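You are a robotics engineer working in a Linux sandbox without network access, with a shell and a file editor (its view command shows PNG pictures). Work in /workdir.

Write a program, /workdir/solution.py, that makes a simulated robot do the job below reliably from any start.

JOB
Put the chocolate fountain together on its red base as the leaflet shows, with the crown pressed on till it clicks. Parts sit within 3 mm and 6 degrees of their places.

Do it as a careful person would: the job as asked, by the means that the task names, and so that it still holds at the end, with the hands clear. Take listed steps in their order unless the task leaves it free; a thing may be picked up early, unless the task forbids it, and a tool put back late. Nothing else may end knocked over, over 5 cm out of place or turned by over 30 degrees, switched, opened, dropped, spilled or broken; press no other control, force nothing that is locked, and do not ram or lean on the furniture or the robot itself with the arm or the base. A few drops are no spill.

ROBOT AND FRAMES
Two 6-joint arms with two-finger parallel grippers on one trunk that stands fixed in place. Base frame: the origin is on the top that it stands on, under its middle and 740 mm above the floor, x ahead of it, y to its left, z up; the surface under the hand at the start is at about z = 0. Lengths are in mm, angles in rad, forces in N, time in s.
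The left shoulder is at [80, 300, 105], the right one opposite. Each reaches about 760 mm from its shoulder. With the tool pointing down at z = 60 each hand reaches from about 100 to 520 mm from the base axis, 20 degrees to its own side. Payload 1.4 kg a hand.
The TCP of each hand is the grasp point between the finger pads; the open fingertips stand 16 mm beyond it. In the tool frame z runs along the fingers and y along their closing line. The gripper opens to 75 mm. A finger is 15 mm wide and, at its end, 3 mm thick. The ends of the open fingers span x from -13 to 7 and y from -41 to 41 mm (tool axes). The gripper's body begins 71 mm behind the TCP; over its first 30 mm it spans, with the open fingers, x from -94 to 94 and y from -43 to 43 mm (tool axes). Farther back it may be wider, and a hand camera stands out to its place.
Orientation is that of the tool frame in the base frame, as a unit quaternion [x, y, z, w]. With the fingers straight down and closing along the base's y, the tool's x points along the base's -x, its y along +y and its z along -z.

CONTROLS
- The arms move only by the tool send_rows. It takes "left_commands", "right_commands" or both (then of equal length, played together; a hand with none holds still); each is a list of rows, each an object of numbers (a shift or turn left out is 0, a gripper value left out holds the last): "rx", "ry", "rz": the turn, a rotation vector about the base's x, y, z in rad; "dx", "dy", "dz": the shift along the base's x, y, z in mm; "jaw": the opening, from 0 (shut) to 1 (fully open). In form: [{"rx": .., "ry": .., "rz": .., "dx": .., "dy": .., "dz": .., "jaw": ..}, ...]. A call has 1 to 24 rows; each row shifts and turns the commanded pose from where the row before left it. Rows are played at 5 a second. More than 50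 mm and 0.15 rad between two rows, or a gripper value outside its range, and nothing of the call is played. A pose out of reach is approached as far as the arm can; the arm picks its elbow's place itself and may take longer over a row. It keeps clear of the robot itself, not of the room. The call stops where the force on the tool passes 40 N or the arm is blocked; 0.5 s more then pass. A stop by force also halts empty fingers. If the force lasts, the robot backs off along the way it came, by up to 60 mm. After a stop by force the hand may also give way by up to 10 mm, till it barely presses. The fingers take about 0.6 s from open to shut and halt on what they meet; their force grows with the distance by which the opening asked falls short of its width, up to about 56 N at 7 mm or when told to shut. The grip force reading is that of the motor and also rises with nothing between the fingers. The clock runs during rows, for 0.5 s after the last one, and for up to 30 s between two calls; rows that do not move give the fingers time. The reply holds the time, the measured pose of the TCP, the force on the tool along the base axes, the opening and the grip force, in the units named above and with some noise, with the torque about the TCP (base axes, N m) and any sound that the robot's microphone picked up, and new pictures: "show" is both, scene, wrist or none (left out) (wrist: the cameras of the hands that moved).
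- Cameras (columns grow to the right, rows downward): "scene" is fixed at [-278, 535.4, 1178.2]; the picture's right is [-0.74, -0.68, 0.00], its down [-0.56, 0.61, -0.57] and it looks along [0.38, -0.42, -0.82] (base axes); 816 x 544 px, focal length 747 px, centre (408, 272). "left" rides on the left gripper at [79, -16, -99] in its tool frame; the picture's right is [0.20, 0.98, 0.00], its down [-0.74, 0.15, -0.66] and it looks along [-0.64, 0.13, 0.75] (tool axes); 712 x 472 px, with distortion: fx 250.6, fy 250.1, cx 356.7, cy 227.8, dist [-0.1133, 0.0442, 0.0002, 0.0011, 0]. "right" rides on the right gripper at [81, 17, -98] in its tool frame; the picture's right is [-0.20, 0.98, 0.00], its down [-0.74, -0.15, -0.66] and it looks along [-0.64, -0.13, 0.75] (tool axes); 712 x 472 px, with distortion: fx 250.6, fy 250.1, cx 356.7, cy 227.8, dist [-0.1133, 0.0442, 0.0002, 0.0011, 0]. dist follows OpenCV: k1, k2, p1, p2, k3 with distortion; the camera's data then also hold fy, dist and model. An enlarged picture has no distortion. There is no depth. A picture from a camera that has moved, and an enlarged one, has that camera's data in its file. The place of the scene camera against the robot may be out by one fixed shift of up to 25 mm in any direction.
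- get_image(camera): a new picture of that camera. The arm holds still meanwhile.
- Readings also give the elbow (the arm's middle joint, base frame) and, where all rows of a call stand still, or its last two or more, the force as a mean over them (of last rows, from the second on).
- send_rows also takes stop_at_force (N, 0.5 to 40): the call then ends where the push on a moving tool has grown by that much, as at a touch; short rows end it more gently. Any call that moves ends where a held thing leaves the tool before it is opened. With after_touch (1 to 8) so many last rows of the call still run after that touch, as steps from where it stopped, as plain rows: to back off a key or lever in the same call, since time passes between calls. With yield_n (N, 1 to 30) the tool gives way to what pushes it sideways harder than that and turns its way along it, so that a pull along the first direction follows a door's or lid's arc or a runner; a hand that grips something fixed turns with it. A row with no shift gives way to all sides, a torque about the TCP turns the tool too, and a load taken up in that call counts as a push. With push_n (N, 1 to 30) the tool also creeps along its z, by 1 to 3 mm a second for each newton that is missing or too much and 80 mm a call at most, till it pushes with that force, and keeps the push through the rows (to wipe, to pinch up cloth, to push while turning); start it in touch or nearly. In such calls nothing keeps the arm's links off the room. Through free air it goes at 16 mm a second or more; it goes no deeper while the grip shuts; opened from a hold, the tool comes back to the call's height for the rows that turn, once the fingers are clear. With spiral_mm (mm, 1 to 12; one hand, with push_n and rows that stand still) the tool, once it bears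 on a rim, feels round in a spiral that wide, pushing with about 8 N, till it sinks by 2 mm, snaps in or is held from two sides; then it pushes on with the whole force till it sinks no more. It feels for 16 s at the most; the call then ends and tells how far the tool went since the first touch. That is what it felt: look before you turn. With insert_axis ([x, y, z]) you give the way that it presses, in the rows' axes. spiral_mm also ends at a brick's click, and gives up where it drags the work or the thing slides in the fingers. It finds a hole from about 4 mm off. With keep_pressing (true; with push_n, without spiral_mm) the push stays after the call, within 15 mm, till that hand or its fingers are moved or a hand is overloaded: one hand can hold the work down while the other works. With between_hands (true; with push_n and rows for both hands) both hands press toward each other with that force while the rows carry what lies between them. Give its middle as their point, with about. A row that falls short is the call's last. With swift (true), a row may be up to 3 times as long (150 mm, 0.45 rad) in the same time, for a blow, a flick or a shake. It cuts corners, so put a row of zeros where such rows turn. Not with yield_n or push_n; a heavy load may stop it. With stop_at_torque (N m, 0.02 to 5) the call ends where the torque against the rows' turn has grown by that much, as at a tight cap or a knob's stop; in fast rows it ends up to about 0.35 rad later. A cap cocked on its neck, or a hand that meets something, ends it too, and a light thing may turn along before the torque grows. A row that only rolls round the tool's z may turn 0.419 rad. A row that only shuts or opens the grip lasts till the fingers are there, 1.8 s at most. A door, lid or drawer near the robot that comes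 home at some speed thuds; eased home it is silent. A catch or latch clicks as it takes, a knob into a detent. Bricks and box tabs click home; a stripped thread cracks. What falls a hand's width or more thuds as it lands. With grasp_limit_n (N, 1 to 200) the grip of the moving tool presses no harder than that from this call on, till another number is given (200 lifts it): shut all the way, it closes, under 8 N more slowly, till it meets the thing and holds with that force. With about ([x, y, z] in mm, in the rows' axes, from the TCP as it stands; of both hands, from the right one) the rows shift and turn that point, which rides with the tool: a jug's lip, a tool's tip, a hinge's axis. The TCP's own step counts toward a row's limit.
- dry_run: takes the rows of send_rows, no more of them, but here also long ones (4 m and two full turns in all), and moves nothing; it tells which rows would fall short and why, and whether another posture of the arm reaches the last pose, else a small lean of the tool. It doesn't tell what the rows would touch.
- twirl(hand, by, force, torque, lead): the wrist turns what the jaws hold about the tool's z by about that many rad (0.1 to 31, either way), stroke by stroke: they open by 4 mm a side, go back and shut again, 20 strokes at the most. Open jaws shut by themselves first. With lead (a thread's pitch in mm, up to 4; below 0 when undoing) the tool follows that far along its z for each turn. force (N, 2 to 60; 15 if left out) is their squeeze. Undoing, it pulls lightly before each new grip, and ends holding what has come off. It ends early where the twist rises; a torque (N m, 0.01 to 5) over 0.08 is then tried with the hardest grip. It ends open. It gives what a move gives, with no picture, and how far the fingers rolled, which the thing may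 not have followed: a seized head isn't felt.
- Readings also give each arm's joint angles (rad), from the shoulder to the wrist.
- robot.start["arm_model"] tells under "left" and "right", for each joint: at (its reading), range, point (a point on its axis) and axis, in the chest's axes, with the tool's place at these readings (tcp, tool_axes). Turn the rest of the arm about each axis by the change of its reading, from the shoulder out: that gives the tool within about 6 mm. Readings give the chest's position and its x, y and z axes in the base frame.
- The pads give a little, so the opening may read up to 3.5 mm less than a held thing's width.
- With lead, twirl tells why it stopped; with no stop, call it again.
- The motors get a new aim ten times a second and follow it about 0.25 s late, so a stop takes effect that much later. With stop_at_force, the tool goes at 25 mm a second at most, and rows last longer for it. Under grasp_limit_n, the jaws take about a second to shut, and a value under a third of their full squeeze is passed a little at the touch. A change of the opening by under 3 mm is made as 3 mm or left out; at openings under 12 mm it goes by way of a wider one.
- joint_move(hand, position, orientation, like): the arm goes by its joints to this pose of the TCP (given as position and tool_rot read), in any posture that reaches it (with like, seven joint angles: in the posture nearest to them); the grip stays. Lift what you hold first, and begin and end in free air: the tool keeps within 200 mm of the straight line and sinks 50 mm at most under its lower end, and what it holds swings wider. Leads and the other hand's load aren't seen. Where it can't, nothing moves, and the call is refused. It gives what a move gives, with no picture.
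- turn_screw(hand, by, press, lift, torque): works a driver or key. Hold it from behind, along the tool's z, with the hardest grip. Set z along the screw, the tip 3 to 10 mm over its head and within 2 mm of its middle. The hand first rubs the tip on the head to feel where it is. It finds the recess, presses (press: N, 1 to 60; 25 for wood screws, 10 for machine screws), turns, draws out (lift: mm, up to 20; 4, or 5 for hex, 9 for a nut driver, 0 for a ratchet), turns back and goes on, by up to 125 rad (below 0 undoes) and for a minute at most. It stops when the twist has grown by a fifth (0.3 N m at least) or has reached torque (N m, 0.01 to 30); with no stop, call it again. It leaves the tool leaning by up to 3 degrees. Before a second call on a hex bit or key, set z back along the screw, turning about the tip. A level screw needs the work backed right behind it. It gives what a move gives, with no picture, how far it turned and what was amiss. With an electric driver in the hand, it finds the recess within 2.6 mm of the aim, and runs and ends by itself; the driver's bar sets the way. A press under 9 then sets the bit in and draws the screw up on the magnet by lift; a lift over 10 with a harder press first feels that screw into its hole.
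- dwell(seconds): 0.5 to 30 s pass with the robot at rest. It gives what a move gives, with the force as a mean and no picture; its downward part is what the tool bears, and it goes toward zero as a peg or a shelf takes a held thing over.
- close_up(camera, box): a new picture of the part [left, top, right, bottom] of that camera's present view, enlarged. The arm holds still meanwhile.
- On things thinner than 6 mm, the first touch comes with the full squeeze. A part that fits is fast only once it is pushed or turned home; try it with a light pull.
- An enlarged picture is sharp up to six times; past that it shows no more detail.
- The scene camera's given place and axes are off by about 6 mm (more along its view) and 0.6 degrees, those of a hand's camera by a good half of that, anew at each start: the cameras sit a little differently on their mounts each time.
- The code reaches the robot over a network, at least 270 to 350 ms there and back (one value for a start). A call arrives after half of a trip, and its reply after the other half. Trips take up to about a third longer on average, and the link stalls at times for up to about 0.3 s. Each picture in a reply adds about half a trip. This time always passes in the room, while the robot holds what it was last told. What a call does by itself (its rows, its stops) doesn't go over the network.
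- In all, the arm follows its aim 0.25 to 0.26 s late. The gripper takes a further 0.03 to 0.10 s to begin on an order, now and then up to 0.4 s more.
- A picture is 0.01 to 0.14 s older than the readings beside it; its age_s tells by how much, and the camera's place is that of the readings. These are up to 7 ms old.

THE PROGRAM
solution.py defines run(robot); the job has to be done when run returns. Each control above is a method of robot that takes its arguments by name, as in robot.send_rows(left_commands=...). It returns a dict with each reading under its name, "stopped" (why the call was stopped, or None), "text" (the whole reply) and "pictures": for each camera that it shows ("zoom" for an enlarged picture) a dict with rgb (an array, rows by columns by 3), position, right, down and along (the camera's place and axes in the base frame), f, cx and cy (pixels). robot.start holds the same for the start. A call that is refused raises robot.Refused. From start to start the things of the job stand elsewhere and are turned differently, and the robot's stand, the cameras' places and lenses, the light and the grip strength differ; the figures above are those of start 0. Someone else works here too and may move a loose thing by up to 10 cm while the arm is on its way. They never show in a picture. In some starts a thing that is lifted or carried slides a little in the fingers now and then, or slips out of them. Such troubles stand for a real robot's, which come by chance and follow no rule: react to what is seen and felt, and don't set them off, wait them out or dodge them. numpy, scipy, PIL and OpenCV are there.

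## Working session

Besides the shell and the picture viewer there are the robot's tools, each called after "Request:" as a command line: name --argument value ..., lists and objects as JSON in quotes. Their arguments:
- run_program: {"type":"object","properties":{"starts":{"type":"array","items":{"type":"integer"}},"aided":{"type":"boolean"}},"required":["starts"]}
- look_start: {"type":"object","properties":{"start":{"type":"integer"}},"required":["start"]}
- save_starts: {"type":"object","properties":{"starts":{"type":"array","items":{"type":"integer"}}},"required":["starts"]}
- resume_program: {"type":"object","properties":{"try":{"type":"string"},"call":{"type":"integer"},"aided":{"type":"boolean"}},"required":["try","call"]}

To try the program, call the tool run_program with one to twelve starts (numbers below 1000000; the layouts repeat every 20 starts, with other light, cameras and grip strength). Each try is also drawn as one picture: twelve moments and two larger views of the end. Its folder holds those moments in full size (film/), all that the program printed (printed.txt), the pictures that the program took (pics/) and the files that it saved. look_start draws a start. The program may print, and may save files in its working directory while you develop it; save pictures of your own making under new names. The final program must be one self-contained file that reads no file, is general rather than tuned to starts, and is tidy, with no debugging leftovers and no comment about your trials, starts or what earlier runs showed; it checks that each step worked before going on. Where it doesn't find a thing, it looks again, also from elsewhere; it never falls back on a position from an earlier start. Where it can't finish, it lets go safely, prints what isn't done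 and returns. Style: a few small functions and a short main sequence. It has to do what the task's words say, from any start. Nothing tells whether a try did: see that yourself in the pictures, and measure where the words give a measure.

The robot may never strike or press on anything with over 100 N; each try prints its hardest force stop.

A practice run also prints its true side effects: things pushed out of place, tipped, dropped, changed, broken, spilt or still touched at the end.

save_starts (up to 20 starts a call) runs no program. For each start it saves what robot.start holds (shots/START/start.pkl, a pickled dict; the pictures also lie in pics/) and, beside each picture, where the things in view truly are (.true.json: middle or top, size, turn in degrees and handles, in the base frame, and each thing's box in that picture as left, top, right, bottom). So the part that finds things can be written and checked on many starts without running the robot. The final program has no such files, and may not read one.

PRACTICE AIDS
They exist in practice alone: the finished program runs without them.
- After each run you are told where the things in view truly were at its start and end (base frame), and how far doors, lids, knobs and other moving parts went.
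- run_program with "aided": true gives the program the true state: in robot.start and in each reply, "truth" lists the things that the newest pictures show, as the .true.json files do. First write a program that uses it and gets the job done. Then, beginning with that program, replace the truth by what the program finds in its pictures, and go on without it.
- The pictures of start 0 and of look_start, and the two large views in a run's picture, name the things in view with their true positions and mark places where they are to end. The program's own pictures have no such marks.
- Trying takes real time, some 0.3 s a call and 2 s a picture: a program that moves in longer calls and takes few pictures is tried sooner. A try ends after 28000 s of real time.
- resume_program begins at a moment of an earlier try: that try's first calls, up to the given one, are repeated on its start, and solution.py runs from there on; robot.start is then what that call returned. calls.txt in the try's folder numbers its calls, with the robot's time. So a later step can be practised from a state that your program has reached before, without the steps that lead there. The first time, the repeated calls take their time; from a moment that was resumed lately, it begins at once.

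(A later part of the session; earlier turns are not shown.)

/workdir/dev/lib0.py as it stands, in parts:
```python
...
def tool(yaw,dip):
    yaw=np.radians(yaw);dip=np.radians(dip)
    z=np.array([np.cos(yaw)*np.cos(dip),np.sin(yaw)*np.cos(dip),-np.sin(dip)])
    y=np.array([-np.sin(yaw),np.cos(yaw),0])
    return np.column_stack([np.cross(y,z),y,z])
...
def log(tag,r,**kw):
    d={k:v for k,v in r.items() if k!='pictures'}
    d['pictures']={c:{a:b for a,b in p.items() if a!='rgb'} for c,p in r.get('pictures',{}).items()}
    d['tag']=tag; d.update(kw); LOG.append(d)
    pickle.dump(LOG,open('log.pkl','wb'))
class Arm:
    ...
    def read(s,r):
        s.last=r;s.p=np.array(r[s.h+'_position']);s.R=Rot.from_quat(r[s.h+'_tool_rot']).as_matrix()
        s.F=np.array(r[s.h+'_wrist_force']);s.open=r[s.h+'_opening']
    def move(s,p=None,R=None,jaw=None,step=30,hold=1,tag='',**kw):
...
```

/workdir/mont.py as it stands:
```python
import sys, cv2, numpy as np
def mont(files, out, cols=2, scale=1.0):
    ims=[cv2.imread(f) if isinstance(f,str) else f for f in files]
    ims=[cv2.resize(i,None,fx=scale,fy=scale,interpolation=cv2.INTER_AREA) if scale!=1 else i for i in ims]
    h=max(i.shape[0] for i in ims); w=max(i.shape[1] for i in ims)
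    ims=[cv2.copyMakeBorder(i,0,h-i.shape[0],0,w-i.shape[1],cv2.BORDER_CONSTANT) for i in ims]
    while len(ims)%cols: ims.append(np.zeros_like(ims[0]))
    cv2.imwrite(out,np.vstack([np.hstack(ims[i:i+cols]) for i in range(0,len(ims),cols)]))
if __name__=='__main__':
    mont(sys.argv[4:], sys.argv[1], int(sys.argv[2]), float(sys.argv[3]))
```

```bash
cd /workdir; head -50 runs/003_start8/printed.txt | cut -c1-600; ls runs/003_start8 runs/003_start8/pics; P=runs/003_start8/pics; python3 mont.py /tmp/a.png 3 0.75 $(ls $P/*.png | grep -v 000_)
```

```text
/workdir/runs/003_start8
 right t 2.3 cmd [ 330. -330.  250.] err [-1.9  0.4 -1.1] rot [ 0.13  1.03 -0.8 ] F [2.  0.7 2. ] open 75.0 None
time: 2.3
left_position: [399.3, 296.8, 130.4]
left_tool_rot: [-0.004, 1.0, -0.004, 0.004]
left_wrist_force: [-0.3, 0.8, -0.9]
left_moment: [0.01, 0.01, 0.0]
left_opening: 75.0
left_grip_force: 0.0
left_joint angles: [0.003, 0.431, 0.0, 1.276, 1.426, 1.562, 0.012]
left_elbow: [190.0, 299.1, 345.2]
right_position: [328.1, -329.6, 248.9]
right_tool_rot: [0.007, 0.956, -0.001, 0.292]
right_wrist_force: [2.0, 0.7, 2.0]
right_moment: [-0.05, 0.05, -0.04]
right_opening: 75.0
right_grip_force: 0.0
right_joint angles: [-0.138, -0.279, 0.0, 1.621, 1.208, 1.499, -0.101]
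right_elbow: [8.2, -292.8, 359.0]
right joints allow a turn about the tool's z of: [2.269, -2.094]
chest position: [-0.2, 0.0, 105.0]
chest axes: [[1.0, 0.0, 0.0], [0.0, 1.0, 0.0], [0.0, 0.0, 1.0]]
 left t 4.7 cmd [330. 330. 250.] err [-3.2 -1.1 -0.7] rot [-0.28  0.81  0.87] F [ 1.5 -0.3  2.4] open 75.0 None
move 2.505739450454712
 right t 7.0 cmd [ 260. -260.  250.] err [2.9 0.  2.5] rot [-0.02 -0.75 -0.8 ] F [-0.3 -0.4 -0.1] open 75.0 None
move pic 1.9453155994415283
zoom 0.6736717224121094
 right t 9.2 cmd [ 260. -200.  200.] err [-3.2  0.1  0.8] rot [-0.04  0.91  0.66] F [ 1.7 -0.1  1.6] open 75.0 None
 right t 11.6 cmd [ 300. -130.  110.] err [-3.7  0.4  0.2] rot [-0.11  0.51  0.67] F [0. 0. 2.] open 75.0 None
 left t 14.2 cmd [250. 230. 250.] err [ 1.4 -0.8  0.7] rot [ 0.04 -0.5   0.84] F [ 0.1 -1.5  1.8] open 75.0 None
 left t 16.1 cmd [240. 170. 170.] err [-3.9 -0.5 -1.6] rot [ 0.33  0.87 -0.76] F [ 1.5 -0.7  2.2] open 75.0 None
 left t 20.7 cmd [200. 400. 150.] err [-1.7 -2.1 -0.9] rot [-0.6   0.35 -0.67] F [ 0.  -0.2 -1.6] open 75.0 None
 right t 22.9 cmd [ 300. -130.  110.] err [-2.9  0.3  0. ] rot [-0.03  0.42  0.55] F [-0.3  0.4  1. ] open 75.0 None
 right t 24.5 cmd [ 300. -130.  110.] err [-2.9  0.3 -0.1] rot [-0.03  0.42  0.55] F [-1.   0.2  0.8] open 75.0 None
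 right t 26.1 cmd [ 300. -130.  110.] err [-2.9  0.3 -0.1] rot [-0.03  0.42  0.55] F [-0.1 -0.6  0.2] open 75.0 None
 right t 27.4 cmd [ 301. -130.  110.] err [-3.9  0.7 -1. ] rot [-0.11  0.51  0.67] F [-1.7 -0.8 -1.6] open 75.0 None
 right t 28.6 cmd [ 302. -130.  110.] err [-3.7  0.4 -1.4] rot [-0.11  0.66  0.55] F [-3.  -0.2 -1.2] open 75.0 None
 right t 29.8 cmd [ 303. -130.  110.] err [-3.  -0.4 -2. ] rot [-0.2   0.68  0.13] F [-3.  -0.8 -1.8] open 75.0 None
 right t 31.0 cmd [ 304. -130.  110.] err [-3.  -0.2 -1.6] rot [-0.2   0.68  0.13] F [-1.5 -0.4  0.1] open 75.0 None
 right t 32.2 cmd [ 303. -130.  110.] err [-2.1  0.  -1.4] rot [-0.03  0.63  0.06] F [0.5 0.1 0.8] open 75.0 None
 right t 33.4 cmd [ 302. -130.  110.] err [-1.1 -0.2 -0.4] rot [-0.02  0.47  0.18] F [1.9 1.8 0.9] open 75.0 None
 right t 34.6 cmd [ 301. -130.  110.] err [-1.   0.7 -0.5] rot [-0.01  0.31  0.3 ] F [2.5 1.3 2.3] open 75.0 None
 right t 35.8 cmd [ 300. -130.  110.] err [-0.8  1.   0.8] rot [0.09 0.19 0.46] F [2.5 0.2 0.1] open 75.0 None
 right t 37.0 cmd [ 300. -128.  110.] err [-1.8  0.3  0.5] rot [0.15 0.21 0.6 ] F [ 0.5 -0.1  0.7] open 75.0 None
 right t 38.2 cmd [ 300. -126.  110.] err [-2.4  0.5 -0.6] rot [-0.01  0.54  0.71] F [-1.5 -2.2 -1.5] open 75.0 None
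 right t 39.5 cmd [ 300. -124.  110.] err [-3.5  0.2 -1.2] rot [-0.18  0.59  0.78] F [-1.  -2.  -1.5] open 75.0 None
 right t 40.7 cmd [ 300. -126.  110.] err [-2.1  0.2 -1.1] rot [-0.1   0.56  0.29] F [0.1 1.  0.7] open 75.0 None
 right t 41.9 cmd [ 300. -128.  110.] err [-1.3  0.8 -0.3] rot [ 0.1   0.4  -0.04] F [0.8 1.4 0.2] open 75.0 None
 right t 43.1 cmd [ 300. -130.  110.] err [-0.7  0.1 -0.3] rot [ 0.2   0.37 -0.29] F [2.  3.3 1.8] open 75.0 None
 right t 44.3 cmd [ 300. -130.  112.] err [ 0.1  0.4 -1. ] rot [ 0.17  0.25 -0.44] F [ 0.3  0.7 -2.4] open 75.0 None
runs/003_start8:
calls.txt
film
film.png
log.pkl
pics
printed.txt
solution.py

runs/003_start8/pics:
000_left.json
000_left.png
000_right.json
000_right.png
000_scene.json
000_scene.png
003_right.json
003_right.png
005_zoom.json
005_zoom.png
006_right.json
006_right.png
006_scene.json
006_scene.png
007_right.json
007_right.png
008_left.json
008_left.png
009_left.json
009_left.png
009_scene.json
009_scene.png
010_left.json
010_left.png
011_zoom.json
011_zoom.png
```

View /tmp/a.png

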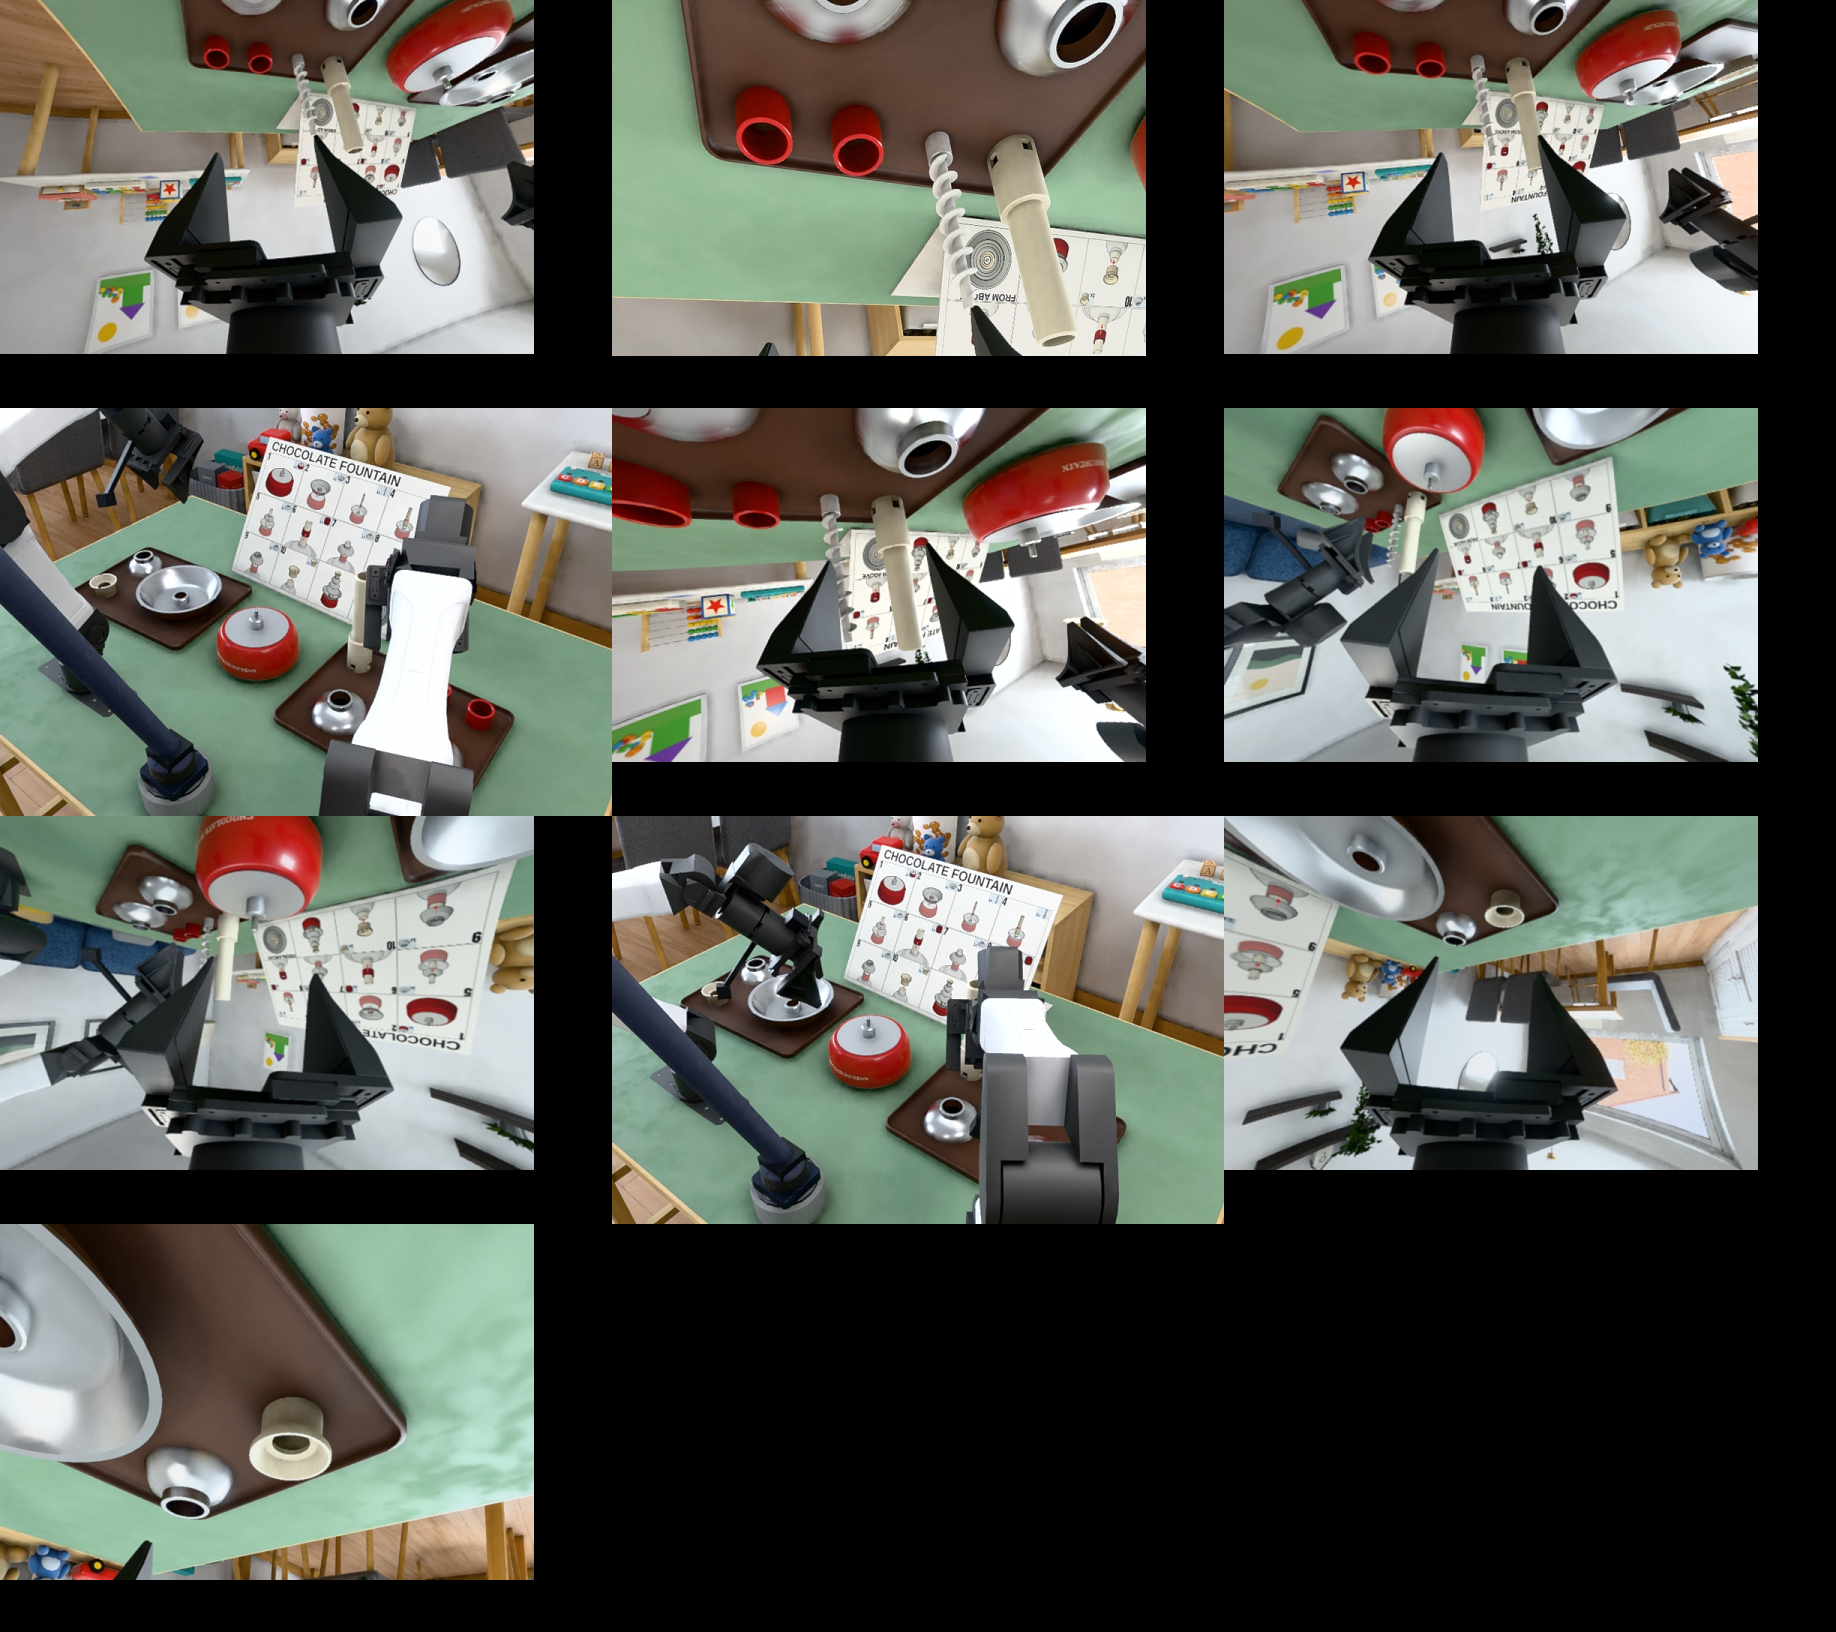

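```bash
cd /workdir; cat > solution.py <<'EOF'
import sys; sys.path.insert(0,'/workdir/dev')
from lib0 import *
def run(robot):
    R=Arm(robot,'right'); L=Arm(robot,'left')
    def zoom(cam,box):
        r=robot.close_up(camera=cam,box=[int(b) for b in box]); log('z',r)
    R.move([330,-330,260],tool(0,55))
    L.move([330,330,260],tool(0,55))
    R.move([250,-560,260],tool(-55,55))
    r=L.move([250,560,260],tool(55,55),show='scene')
    L.move([400,300,330],tool(0,35))
    r=robot.get_image(camera='scene'); log('s',r)
    for t in r['truth']['things'] if isinstance(r['truth'],dict) else r['truth']:
        print(t)
        if 'tray' in t['name'] or 'leaflet' in t['name']: continue
        b=t['box']; zoom('scene',[b[0]-6,b[1]-6,b[2]+6,b[3]+6])
    R.move([330,-330,260],tool(0,55))
    R.move([440,-105,240],tool(30,45))
    L.move([290,130,300],tool(-60,20),show='both')
    zoom('left',[150,0,500,230])
    zoom('left',[280,60,420,160])
    L.move([290,200,330],tool(-40,30))
    R.move([330,-150,300],tool(37,0),show='both')
    R.move([330,-150,300],tool(37,0),jaw=0.0,hold=4,show='wrist')
    R.move([330,-150,300],tool(37,0),jaw=0.5,hold=4,show='wrist')
    zoom('right',[240,130,480,290])
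EOF
```

```text
(no output)
```

Request:
run_program --starts '[8]' --aided true

```text
start 8: the program crashed; ended at 15 s after 6 calls; force stops 0; side effects: none; picture: runs/004_start8/film.png
truly, at the start (base frame, mm): red fountain base middle [290.0, 100.0, 54.0], turned -90.0 degrees; steel fountain basin middle [318.0, 333.0, 24.0], turned -176.0 degrees; white spiral auger middle [375.0, -140.0, 88.0], turned 180.0 degrees; cream fountain tower middle [375.0, -63.0, 100.0], turned -180.0 degrees; large steel tier middle [260.0, -253.0, 22.0], turned -180.0 degrees; red spacer sleeve middle [375.0, -215.0, 20.0], turned -180.0 degrees; middle steel tier middle [258.0, -100.0, 22.0], turned -180.0 degrees; red spacer sleeve middle [375.0, -288.0, 20.0], turned 180.0 degrees; small steel tier middle [362.0, 496.0, 22.0], turned -176.0 degrees; cream fountain crown middle [248.0, 489.0, 20.0], turned -176.0 degrees; brown basin tray middle [314.0, 393.0, 7.0], turned -176.0 degrees; brown tower tray middle [300.0, -175.0, 12.0], turned -180.0 degrees; fountain leaflet middle [563.0, 124.0, 133.0], turned -91.0 degrees
truly, at the end (base frame, mm): red fountain base middle [290.0, 100.0, 54.0], turned -90.0 degrees; steel fountain basin middle [318.0, 333.0, 24.0], turned -176.0 degrees; cream fountain tower middle [375.0, -63.0, 100.0], turned -180.0 degrees; large steel tier middle [260.0, -253.0, 22.0], turned -180.0 degrees; middle steel tier middle [258.0, -100.0, 22.0], turned -180.0 degrees; red spacer sleeve middle [375.0, -288.0, 20.0], turned 180.0 degrees; small steel tier middle [362.0, 496.0, 22.0], turned -176.0 degrees; cream fountain crown middle [248.0, 489.0, 20.0], turned -176.0 degrees; fountain leaflet middle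 [563.0, 124.0, 133.0], turned -91.0 degrees; brown basin tray middle [314.0, 393.0, 7.0], turned -176.0 degrees
 right t 2.3 cmd [ 330. -330.  260.] err [-2.2 -0.2 -0.7] rot [ 0.17  0.81 -0.91] F [2.2 0.3 2.6] open 75.0 None
 left t 4.7 cmd [330. 330. 260.] err [-3.  -1.2 -0.4] rot [-0.17  0.92  0.91] F [ 1.3 -0.4  2.4] open 75.0 None
 right t 7.7 cmd [ 250. -560.  260.] err [-2.4  3.5 -1.4] rot [0.73 0.11 0.79] F [-2.5  2.3 -3.1] open 75.0 None
 left t 10.7 cmd [250. 560. 260.] err [-0.9 -2.  -2. ] rot [-0.39  0.17 -0.72] F [-1.5 -2.7 -3.6] open 75.0 None
 left t 14.1 cmd [400. 300. 330.] err [-2.2 -3.1 -2.9] rot [-0.72  0.9  -0.11] F [-2.2  1.1 -3.3] open 75.0 None
{'name': 'red fountain base', 'centre': [290.0, 100.0, 54.0], 'size': [150.0, 150.0, 108.0], 'yaw': -90.0, 'tilt': 0, 'foot_top_z': [0.0, 108.0]}
Traceback (most recent call last):
  File "solution.py", line 16, in run
    b=t['box']; zoom('scene',[b[0]-6,b[1]-6,b[2]+6,b[3]+6])
      ~^^^^^^^
KeyError: 'box'
```

```bash
cd /workdir; python3 - <<'EOF'
s=open('solution.py').read()
s=s.replace("""        b=t['box']; zoom('scene',[b[0]-6,b[1]-6,b[2]+6,b[3]+6])
""","""        c=r['pictures']['scene']; d=np.array(t['centre'])-c['position']; z=d@c['along']
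        u=c['cx']+c['f']*(d@c['right'])/z; v=c['cy']+c['f']*(d@c['down'])/z; h=max(46,c['f']*max(t['size'])/z*0.55+12)
        zoom('scene',[max(0,u-h),max(0,v-h),min(815,u+h),min(543,v+h)])
""").replace("    L.move([400,300,330],tool(0,35))\n","    L.move([480,400,330],tool(13,35))\n").replace("    R.move([330,-330,260],tool(0,55))\n    R.move([440","    L.move([330,330,260],tool(0,55))\n    R.move([330,-330,260],tool(0,55))\n    R.move([440")
s=s.replace("R.move([250,-560,260],tool(-55,55))","R.move([100,-600,260],tool(-85,55))")
open('solution.py','w').write(s)
EOF
```

```text
(no output)
```

Request:
run_program --starts '[8]' --aided true

```text
start 8: the program ran to its end; ended at 44 s after 27 calls; force stops 0; side effects: none; picture: runs/005_start8/film.png
truly, at the start (base frame, mm): red fountain base middle [290.0, 100.0, 54.0], turned -90.0 degrees; steel fountain basin middle [318.0, 333.0, 24.0], turned -176.0 degrees; white spiral auger middle [375.0, -140.0, 88.0], turned 180.0 degrees; cream fountain tower middle [375.0, -63.0, 100.0], turned -180.0 degrees; large steel tier middle [260.0, -253.0, 22.0], turned -180.0 degrees; red spacer sleeve middle [375.0, -215.0, 20.0], turned -180.0 degrees; middle steel tier middle [258.0, -100.0, 22.0], turned -180.0 degrees; red spacer sleeve middle [375.0, -288.0, 20.0], turned 180.0 degrees; small steel tier middle [362.0, 496.0, 22.0], turned -176.0 degrees; cream fountain crown middle [248.0, 489.0, 20.0], turned -176.0 degrees; brown basin tray middle [314.0, 393.0, 7.0], turned -176.0 degrees; brown tower tray middle [300.0, -175.0, 12.0], turned -180.0 degrees; fountain leaflet middle [563.0, 124.0, 133.0], turned -91.0 degrees
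truly, at the end (base frame, mm): red fountain base middle [290.0, 100.0, 54.0], turned -90.0 degrees; steel fountain basin middle [318.0, 333.0, 24.0], turned -176.0 degrees; white spiral auger middle [375.0, -140.0, 88.0], turned 180.0 degrees; cream fountain tower middle [375.0, -63.0, 100.0], turned -180.0 degrees; large steel tier middle [260.0, -253.0, 22.0], turned -180.0 degrees; red spacer sleeve middle [375.0, -215.0, 20.0], turned -180.0 degrees; middle steel tier middle [258.0, -100.0, 22.0], turned -180.0 degrees; red spacer sleeve middle [375.0, -288.0, 20.0], turned 180.0 degrees; small steel tier middle [362.0, 496.0, 22.0], turned -176.0 degrees; cream fountain crown middle [248.0, 489.0, 20.0], turned -176.0 degrees; brown tower tray middle [300.0, -175.0, 12.0], turned -180.0 degrees; fountain leaflet middle [563.0, 124.0, 133.0], turned -91.0 degrees; brown basin tray middle [314.0, 393.0, 7.0], turned -176.0 degrees
steel fountain basin', 'centre': [318.0, 333.0, 24.0], 'size': [168.0, 168.0, 38.0], 'yaw': -176.0, 'tilt': 0, 'foot_top_z': [5.0, 43.0]}
{'name': 'white spiral auger', 'centre': [375.0, -140.0, 88.0], 'size': [23.0, 23.0, 165.0], 'yaw': 180.0, 'tilt': 0, 'foot_top_z': [5.0, 170.0]}
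{'name': 'cream fountain tower', 'centre': [375.0, -63.0, 100.0], 'size': [43.0, 43.0, 190.0], 'yaw': -180.0, 'tilt': 0, 'foot_top_z': [5.0, 195.0]}
{'name': 'large steel tier', 'centre': [260.0, -253.0, 22.0], 'size': [116.0, 116.0, 34.0], 'yaw': -180.0, 'tilt': 0, 'foot_top_z': [5.0, 39.0]}
{'name': 'red spacer sleeve', 'centre': [375.0, -215.0, 20.0], 'size': [41.0, 41.0, 30.0], 'yaw': -180.0, 'tilt': 0, 'foot_top_z': [5.0, 35.0]}
{'name': 'middle steel tier', 'centre': [258.0, -100.0, 22.0], 'size': [96.0, 96.0, 34.0], 'yaw': -180.0, 'tilt': 0, 'foot_top_z': [5.0, 39.0]}
{'name': 'red spacer sleeve', 'centre': [375.0, -288.0, 20.0], 'size': [41.0, 41.0, 30.0], 'yaw': 180.0, 'tilt': 0, 'foot_top_z': [5.0, 35.0]}
{'name': 'small steel tier', 'centre': [362.0, 496.0, 22.0], 'size': [78.0, 78.0, 34.0], 'yaw': -176.0, 'tilt': 0, 'foot_top_z': [5.0, 39.0]}
{'name': 'cream fountain crown', 'centre': [248.0, 489.0, 20.0], 'size': [54.0, 54.0, 30.0], 'yaw': -176.0, 'tilt': 0, 'foot_top_z': [5.0, 35.0]}
{'name': 'brown basin tray', 'centre': [314.0, 393.0, 7.0], 'size': [240.0, 320.0, 14.0], 'yaw': -176.0, 'tilt': 0, 'foot_top_z': [0.0, 14.0]}
{'name': 'fountain leaflet', 'centre': [563.0, 124.0, 133.0], 'size': [420.0, 193.0, 265.0], 'yaw': -91.0, 'tilt': 0, 'foot_top_z': [0.0, 265.0]}
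 left t 22.3 cmd [330. 330. 260.] err [ 2.  -0.9 -0.4] rot [-0.17 -0.64  0.55] F [-0.3  0.4 -1.5] open 75.0 None
 right t 26.3 cmd [ 330. -330.  260.] err [-4.1  0.5 -0.5] rot [ 0.39  0.56 -0.84] F [-1.5  0.4 -0.3] open 75.0 None
 right t 29.1 cmd [ 440. -105.  240.] err [-4.1 -2.4 -0.5] rot [-0.19  0.73 -0.64] F [-3.6 -2.4 -3.4] open 75.0 None
 left t 32.5 cmd [290. 130. 300.] err [-0.1  0.4 -3.4] rot [0.15 1.3  0.79] F [0.3 1.6 1.9] open 75.0 None
 left t 35.6 cmd [290. 200. 330.] err [ 1.3 -3.2  1.2] rot [-0.29 -0.9  -0.78] F [-0.6  0.4 -2.2] open 75.0 None
 right t 38.4 cmd [ 330. -150.  300.] err [-1.2 -0.6 -2.3] rot [-0.44  0.54 -0.31] F [0.8 0.7 2.6] open 75.0 None
 right t 41.0 cmd [ 330. -150.  300.] err [-1.1 -0.9 -2. ] rot [-0.46  0.36 -0.23] F [-0.3 -0.1 -0.7] open 0.0 None
 right t 43.3 cmd [ 330. -150.  300.] err [-3.1  1.2 -1.3] rot [-0.33  0.23  0.2 ] F [ 1.7 -1.1  1.1] open 38.1 None
```

```bash
cd /workdir; P=runs/005_start8/pics; ls $P/*.png | xargs -n1 basename | tr '\n' ' '; python3 mont.py /tmp/a.png 2 1 $P/011_zoom.png $P/012_zoom.png $P/015_zoom.png $P/016_zoom.png; python3 mont.py /tmp/b.png 2 1 $P/020_scene.png $P/021_zoom.png $P/024_scene.png $P/024_right.png $P/025_right.png $P/027_zoom.png
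```

```text
000_left.png 000_right.png 000_scene.png 005_scene.png 007_scene.png 008_zoom.png 009_zoom.png 010_zoom.png 011_zoom.png 012_zoom.png 013_zoom.png 014_zoom.png 015_zoom.png 016_zoom.png 017_zoom.png 023_left.png 023_scene.png 024_zoom.png 025_zoom.png 027_right.png 027_scene.png 028_right.png 029_right.png 030_zoom.png [ WARN:0@0.005] global loadsave.cpp:275 findDecoder imread_('runs/005_start8/pics/020_scene.png'): can't open/read file: check file path/integrity
[ WARN:0@0.006] global loadsave.cpp:275 findDecoder imread_('runs/005_start8/pics/021_zoom.png'): can't open/read file: check file path/integrity
[ WARN:0@0.006] global loadsave.cpp:275 findDecoder imread_('runs/005_start8/pics/024_scene.png'): can't open/read file: check file path/integrity
[ WARN:0@0.006] global loadsave.cpp:275 findDecoder imread_('runs/005_start8/pics/024_right.png'): can't open/read file: check file path/integrity
[ WARN:0@0.006] global loadsave.cpp:275 findDecoder imread_('runs/005_start8/pics/025_right.png'): can't open/read file: check file path/integrity
[ WARN:0@0.006] global loadsave.cpp:275 findDecoder imread_('runs/005_start8/pics/027_zoom.png'): can't open/read file: check file path/integrity
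Traceback (most recent call last):
  File "/workdir/mont.py", line 10, in <module>
    mont(sys.argv[4:], sys.argv[1], int(sys.argv[2]), float(sys.argv[3]))
    ~~~~^^^^^^^^^^^^^^^^^^^^^^^^^^^^^^^^^^^^^^^^^^^^^^^^^^^^^^^^^^^^^^^^^
  File "/workdir/mont.py", line 5, in mont
    h=max(i.shape[0] for i in ims); w=max(i.shape[1] for i in ims)
  File "/workdir/mont.py", line 5, in <genexpr>
    h=max(i.shape[0] for i in ims); w=max(i.shape[1] for i in ims)
          ^^^^^^^
AttributeError: 'NoneType' object has no attribute 'shape'
```

View /tmp/a.png

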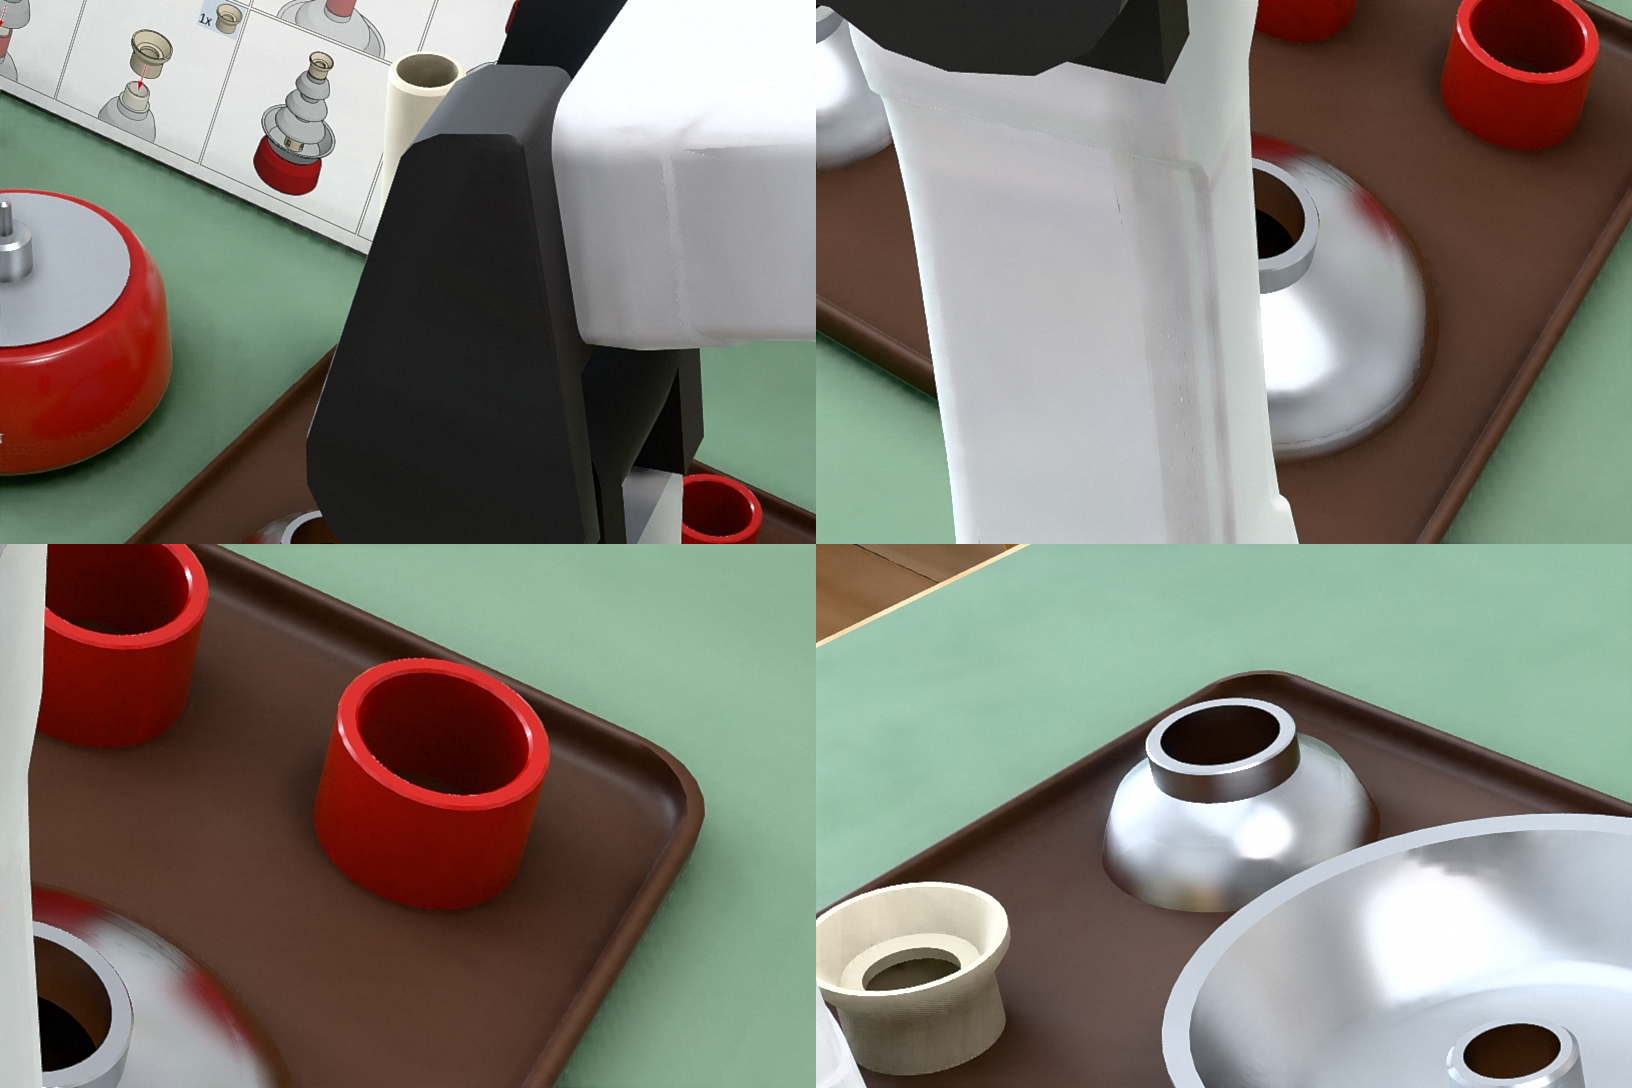

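View /tmp/b.png

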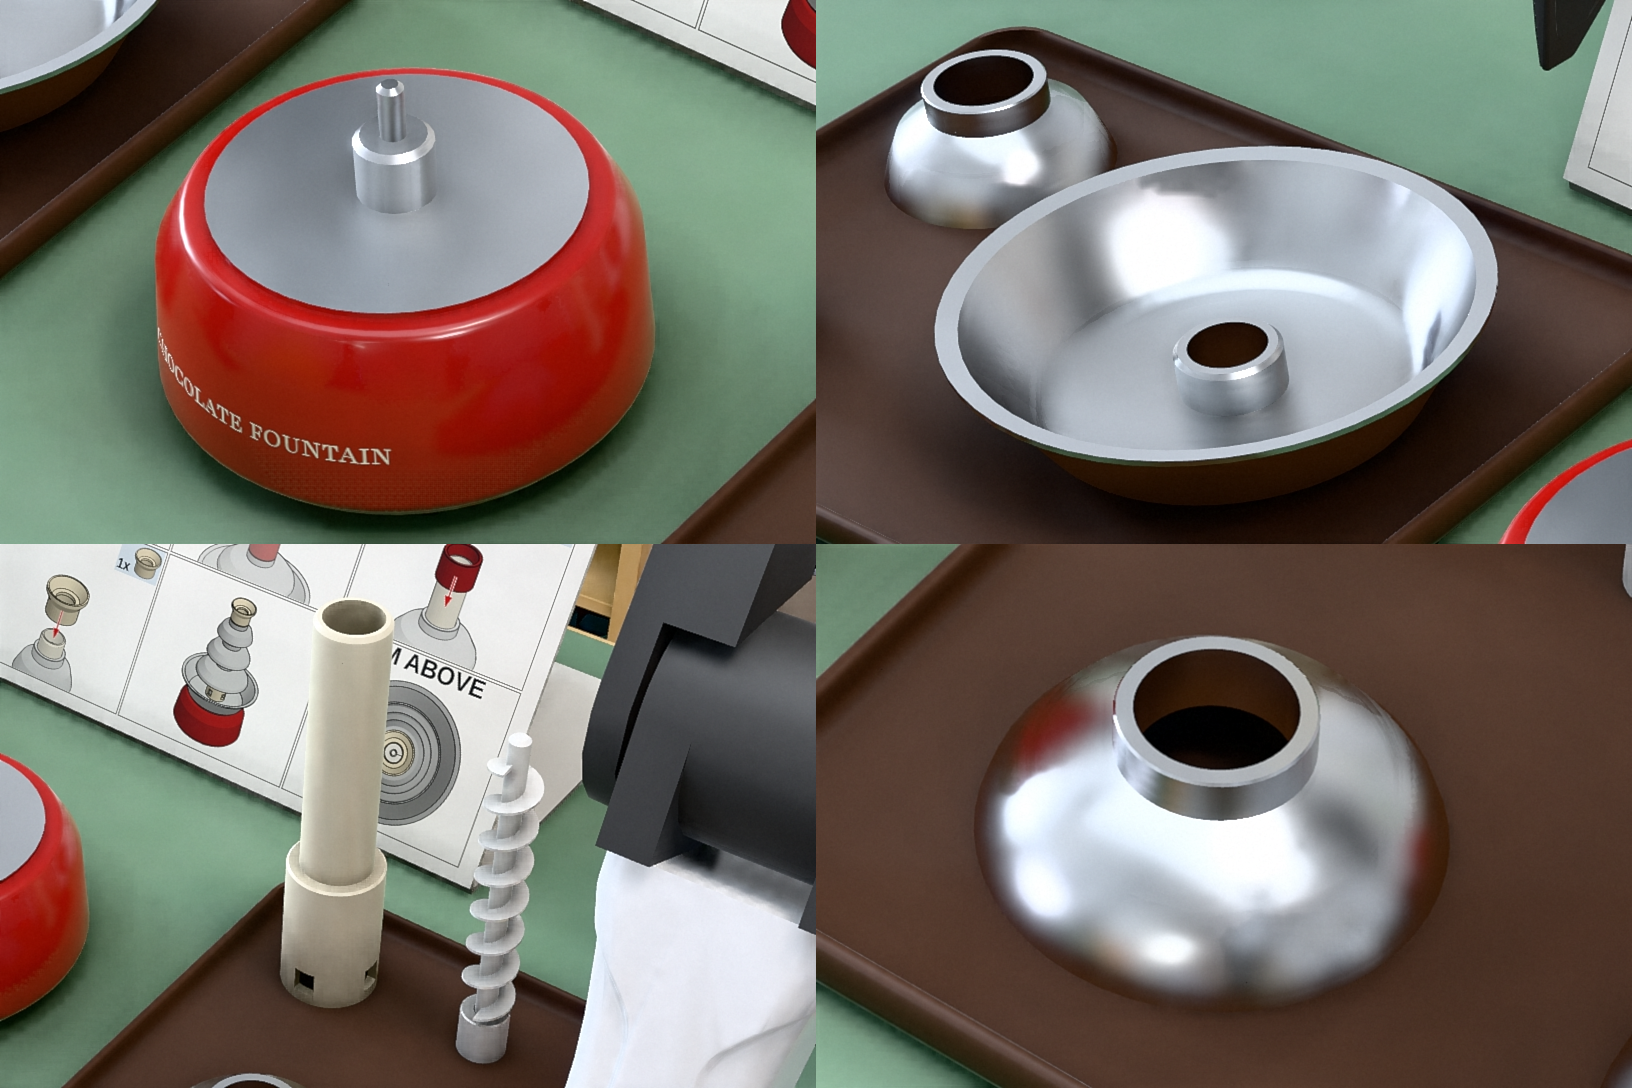

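```bash
cd /workdir; P=runs/005_start8/pics; python3 mont.py /tmp/b.png 2 1 $P/024_zoom.png $P/025_zoom.png $P/028_right.png $P/030_zoom.png
```

```text
(no output)
```

View /tmp/b.png

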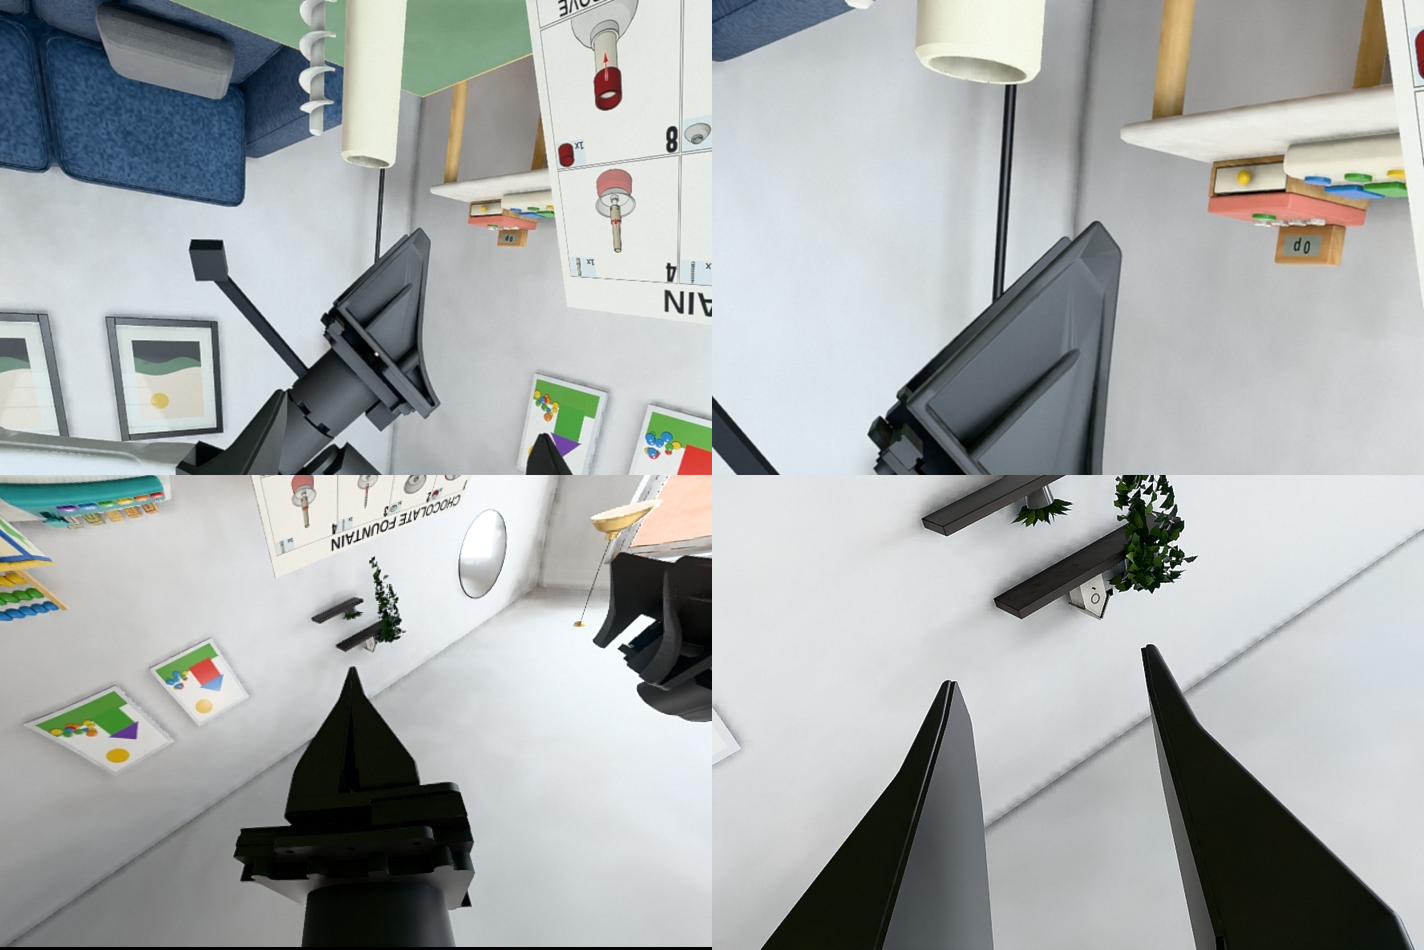

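```bash
cd /workdir; cat > dev/cam0.py <<'EOF'
import numpy as np, cv2, json, pickle
from scipy.spatial.transform import Rotation as Rot
np.set_printoptions(precision=2,suppress=True,linewidth=200)
def load(path):
    c=json.load(open(path+'.json')); c={k:(np.array(v) if isinstance(v,list) else v) for k,v in c.items()}
    c['rgb']=cv2.imread(path+'.png')[:,:,::-1].copy(); return c
def axes(c): return Rot.from_matrix(np.column_stack([c['right'],c['down'],c['along']])).as_matrix()
def proj(c,P,w=np.zeros(3),t=np.zeros(3)):
    q=(P-c['position']-t)@(Rot.from_rotvec(w).as_matrix()@axes(c))
    x=q[...,:2]/q[...,2:]
    if 'dist' in c:
        k1,k2,p1,p2,k3=c['dist']; r2=(x**2).sum(-1,keepdims=True); a,b=x[...,:1],x[...,1:]
        x=x*(1+k1*r2+k2*r2**2)+np.concatenate([2*p1*a*b+p2*(r2+2*a*a),p1*(r2+2*b*b)+2*p2*a*b],-1)
    return x*[c['f'],c.get('fy',c['f'])]+[c['cx'],c['cy']]
def rectify(c,o,ex,ey,xr,yr,s,grid=10,w=np.zeros(3),t=np.zeros(3)):
    X,Y=np.meshgrid(np.arange(xr[0],xr[1],1/s),np.arange(yr[1],yr[0],-1/s))
    uv=proj(c,o+X[...,None]*ex+Y[...,None]*ey,w,t).astype(np.float32)
    im=cv2.remap(c['rgb'][:,:,::-1],uv[...,0],uv[...,1],cv2.INTER_CUBIC)
    g=im.copy()
    for x in range(int(np.ceil(xr[0]/grid))*grid,xr[1],grid):
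        u=int((x-xr[0])*s); cv2.line(g,(u,0),(u,2000),(0,255,255) if x else (0,0,255),1); cv2.putText(g,str(x),(u+1,10),0,0.33,(255,0,255),1); cv2.putText(im,str(x),(u+1,10),0,0.33,(255,0,255),1)
    for y in range(int(np.ceil(yr[0]/grid))*grid,yr[1],grid):
        v=int((yr[1]-y)*s); cv2.line(g,(0,v),(2000,v),(0,255,255) if y else (0,0,255),1); cv2.putText(g,str(y),(0,v-1),0,0.33,(255,0,255),1); cv2.putText(im,str(y),(0,v-1),0,0.33,(255,0,255),1)
    return cv2.addWeighted(im,0.6,g,0.4,0)
EOF
cd dev; python3 - <<'EOF'
from cam0 import *
L=pickle.load(open('../runs/005_start8/log.pkl','rb'))
r=[l for l in L if 'left' in l['pictures']][0]
p=np.array(r['right_position']);R=Rot.from_quat(r['right_tool_rot']).as_matrix()
c=load('../runs/005_start8/pics/024_zoom')
print(R.T@(c['position']-p))
im=rectify(c,p+R[:,1]*39,R[:,2],-R[:,0],(-190,50),(-120,80),4.5)
cv2.imwrite('/tmp/a.png',im)
EOF
```

```text
[ 11.13 398.22 -34.68]
```

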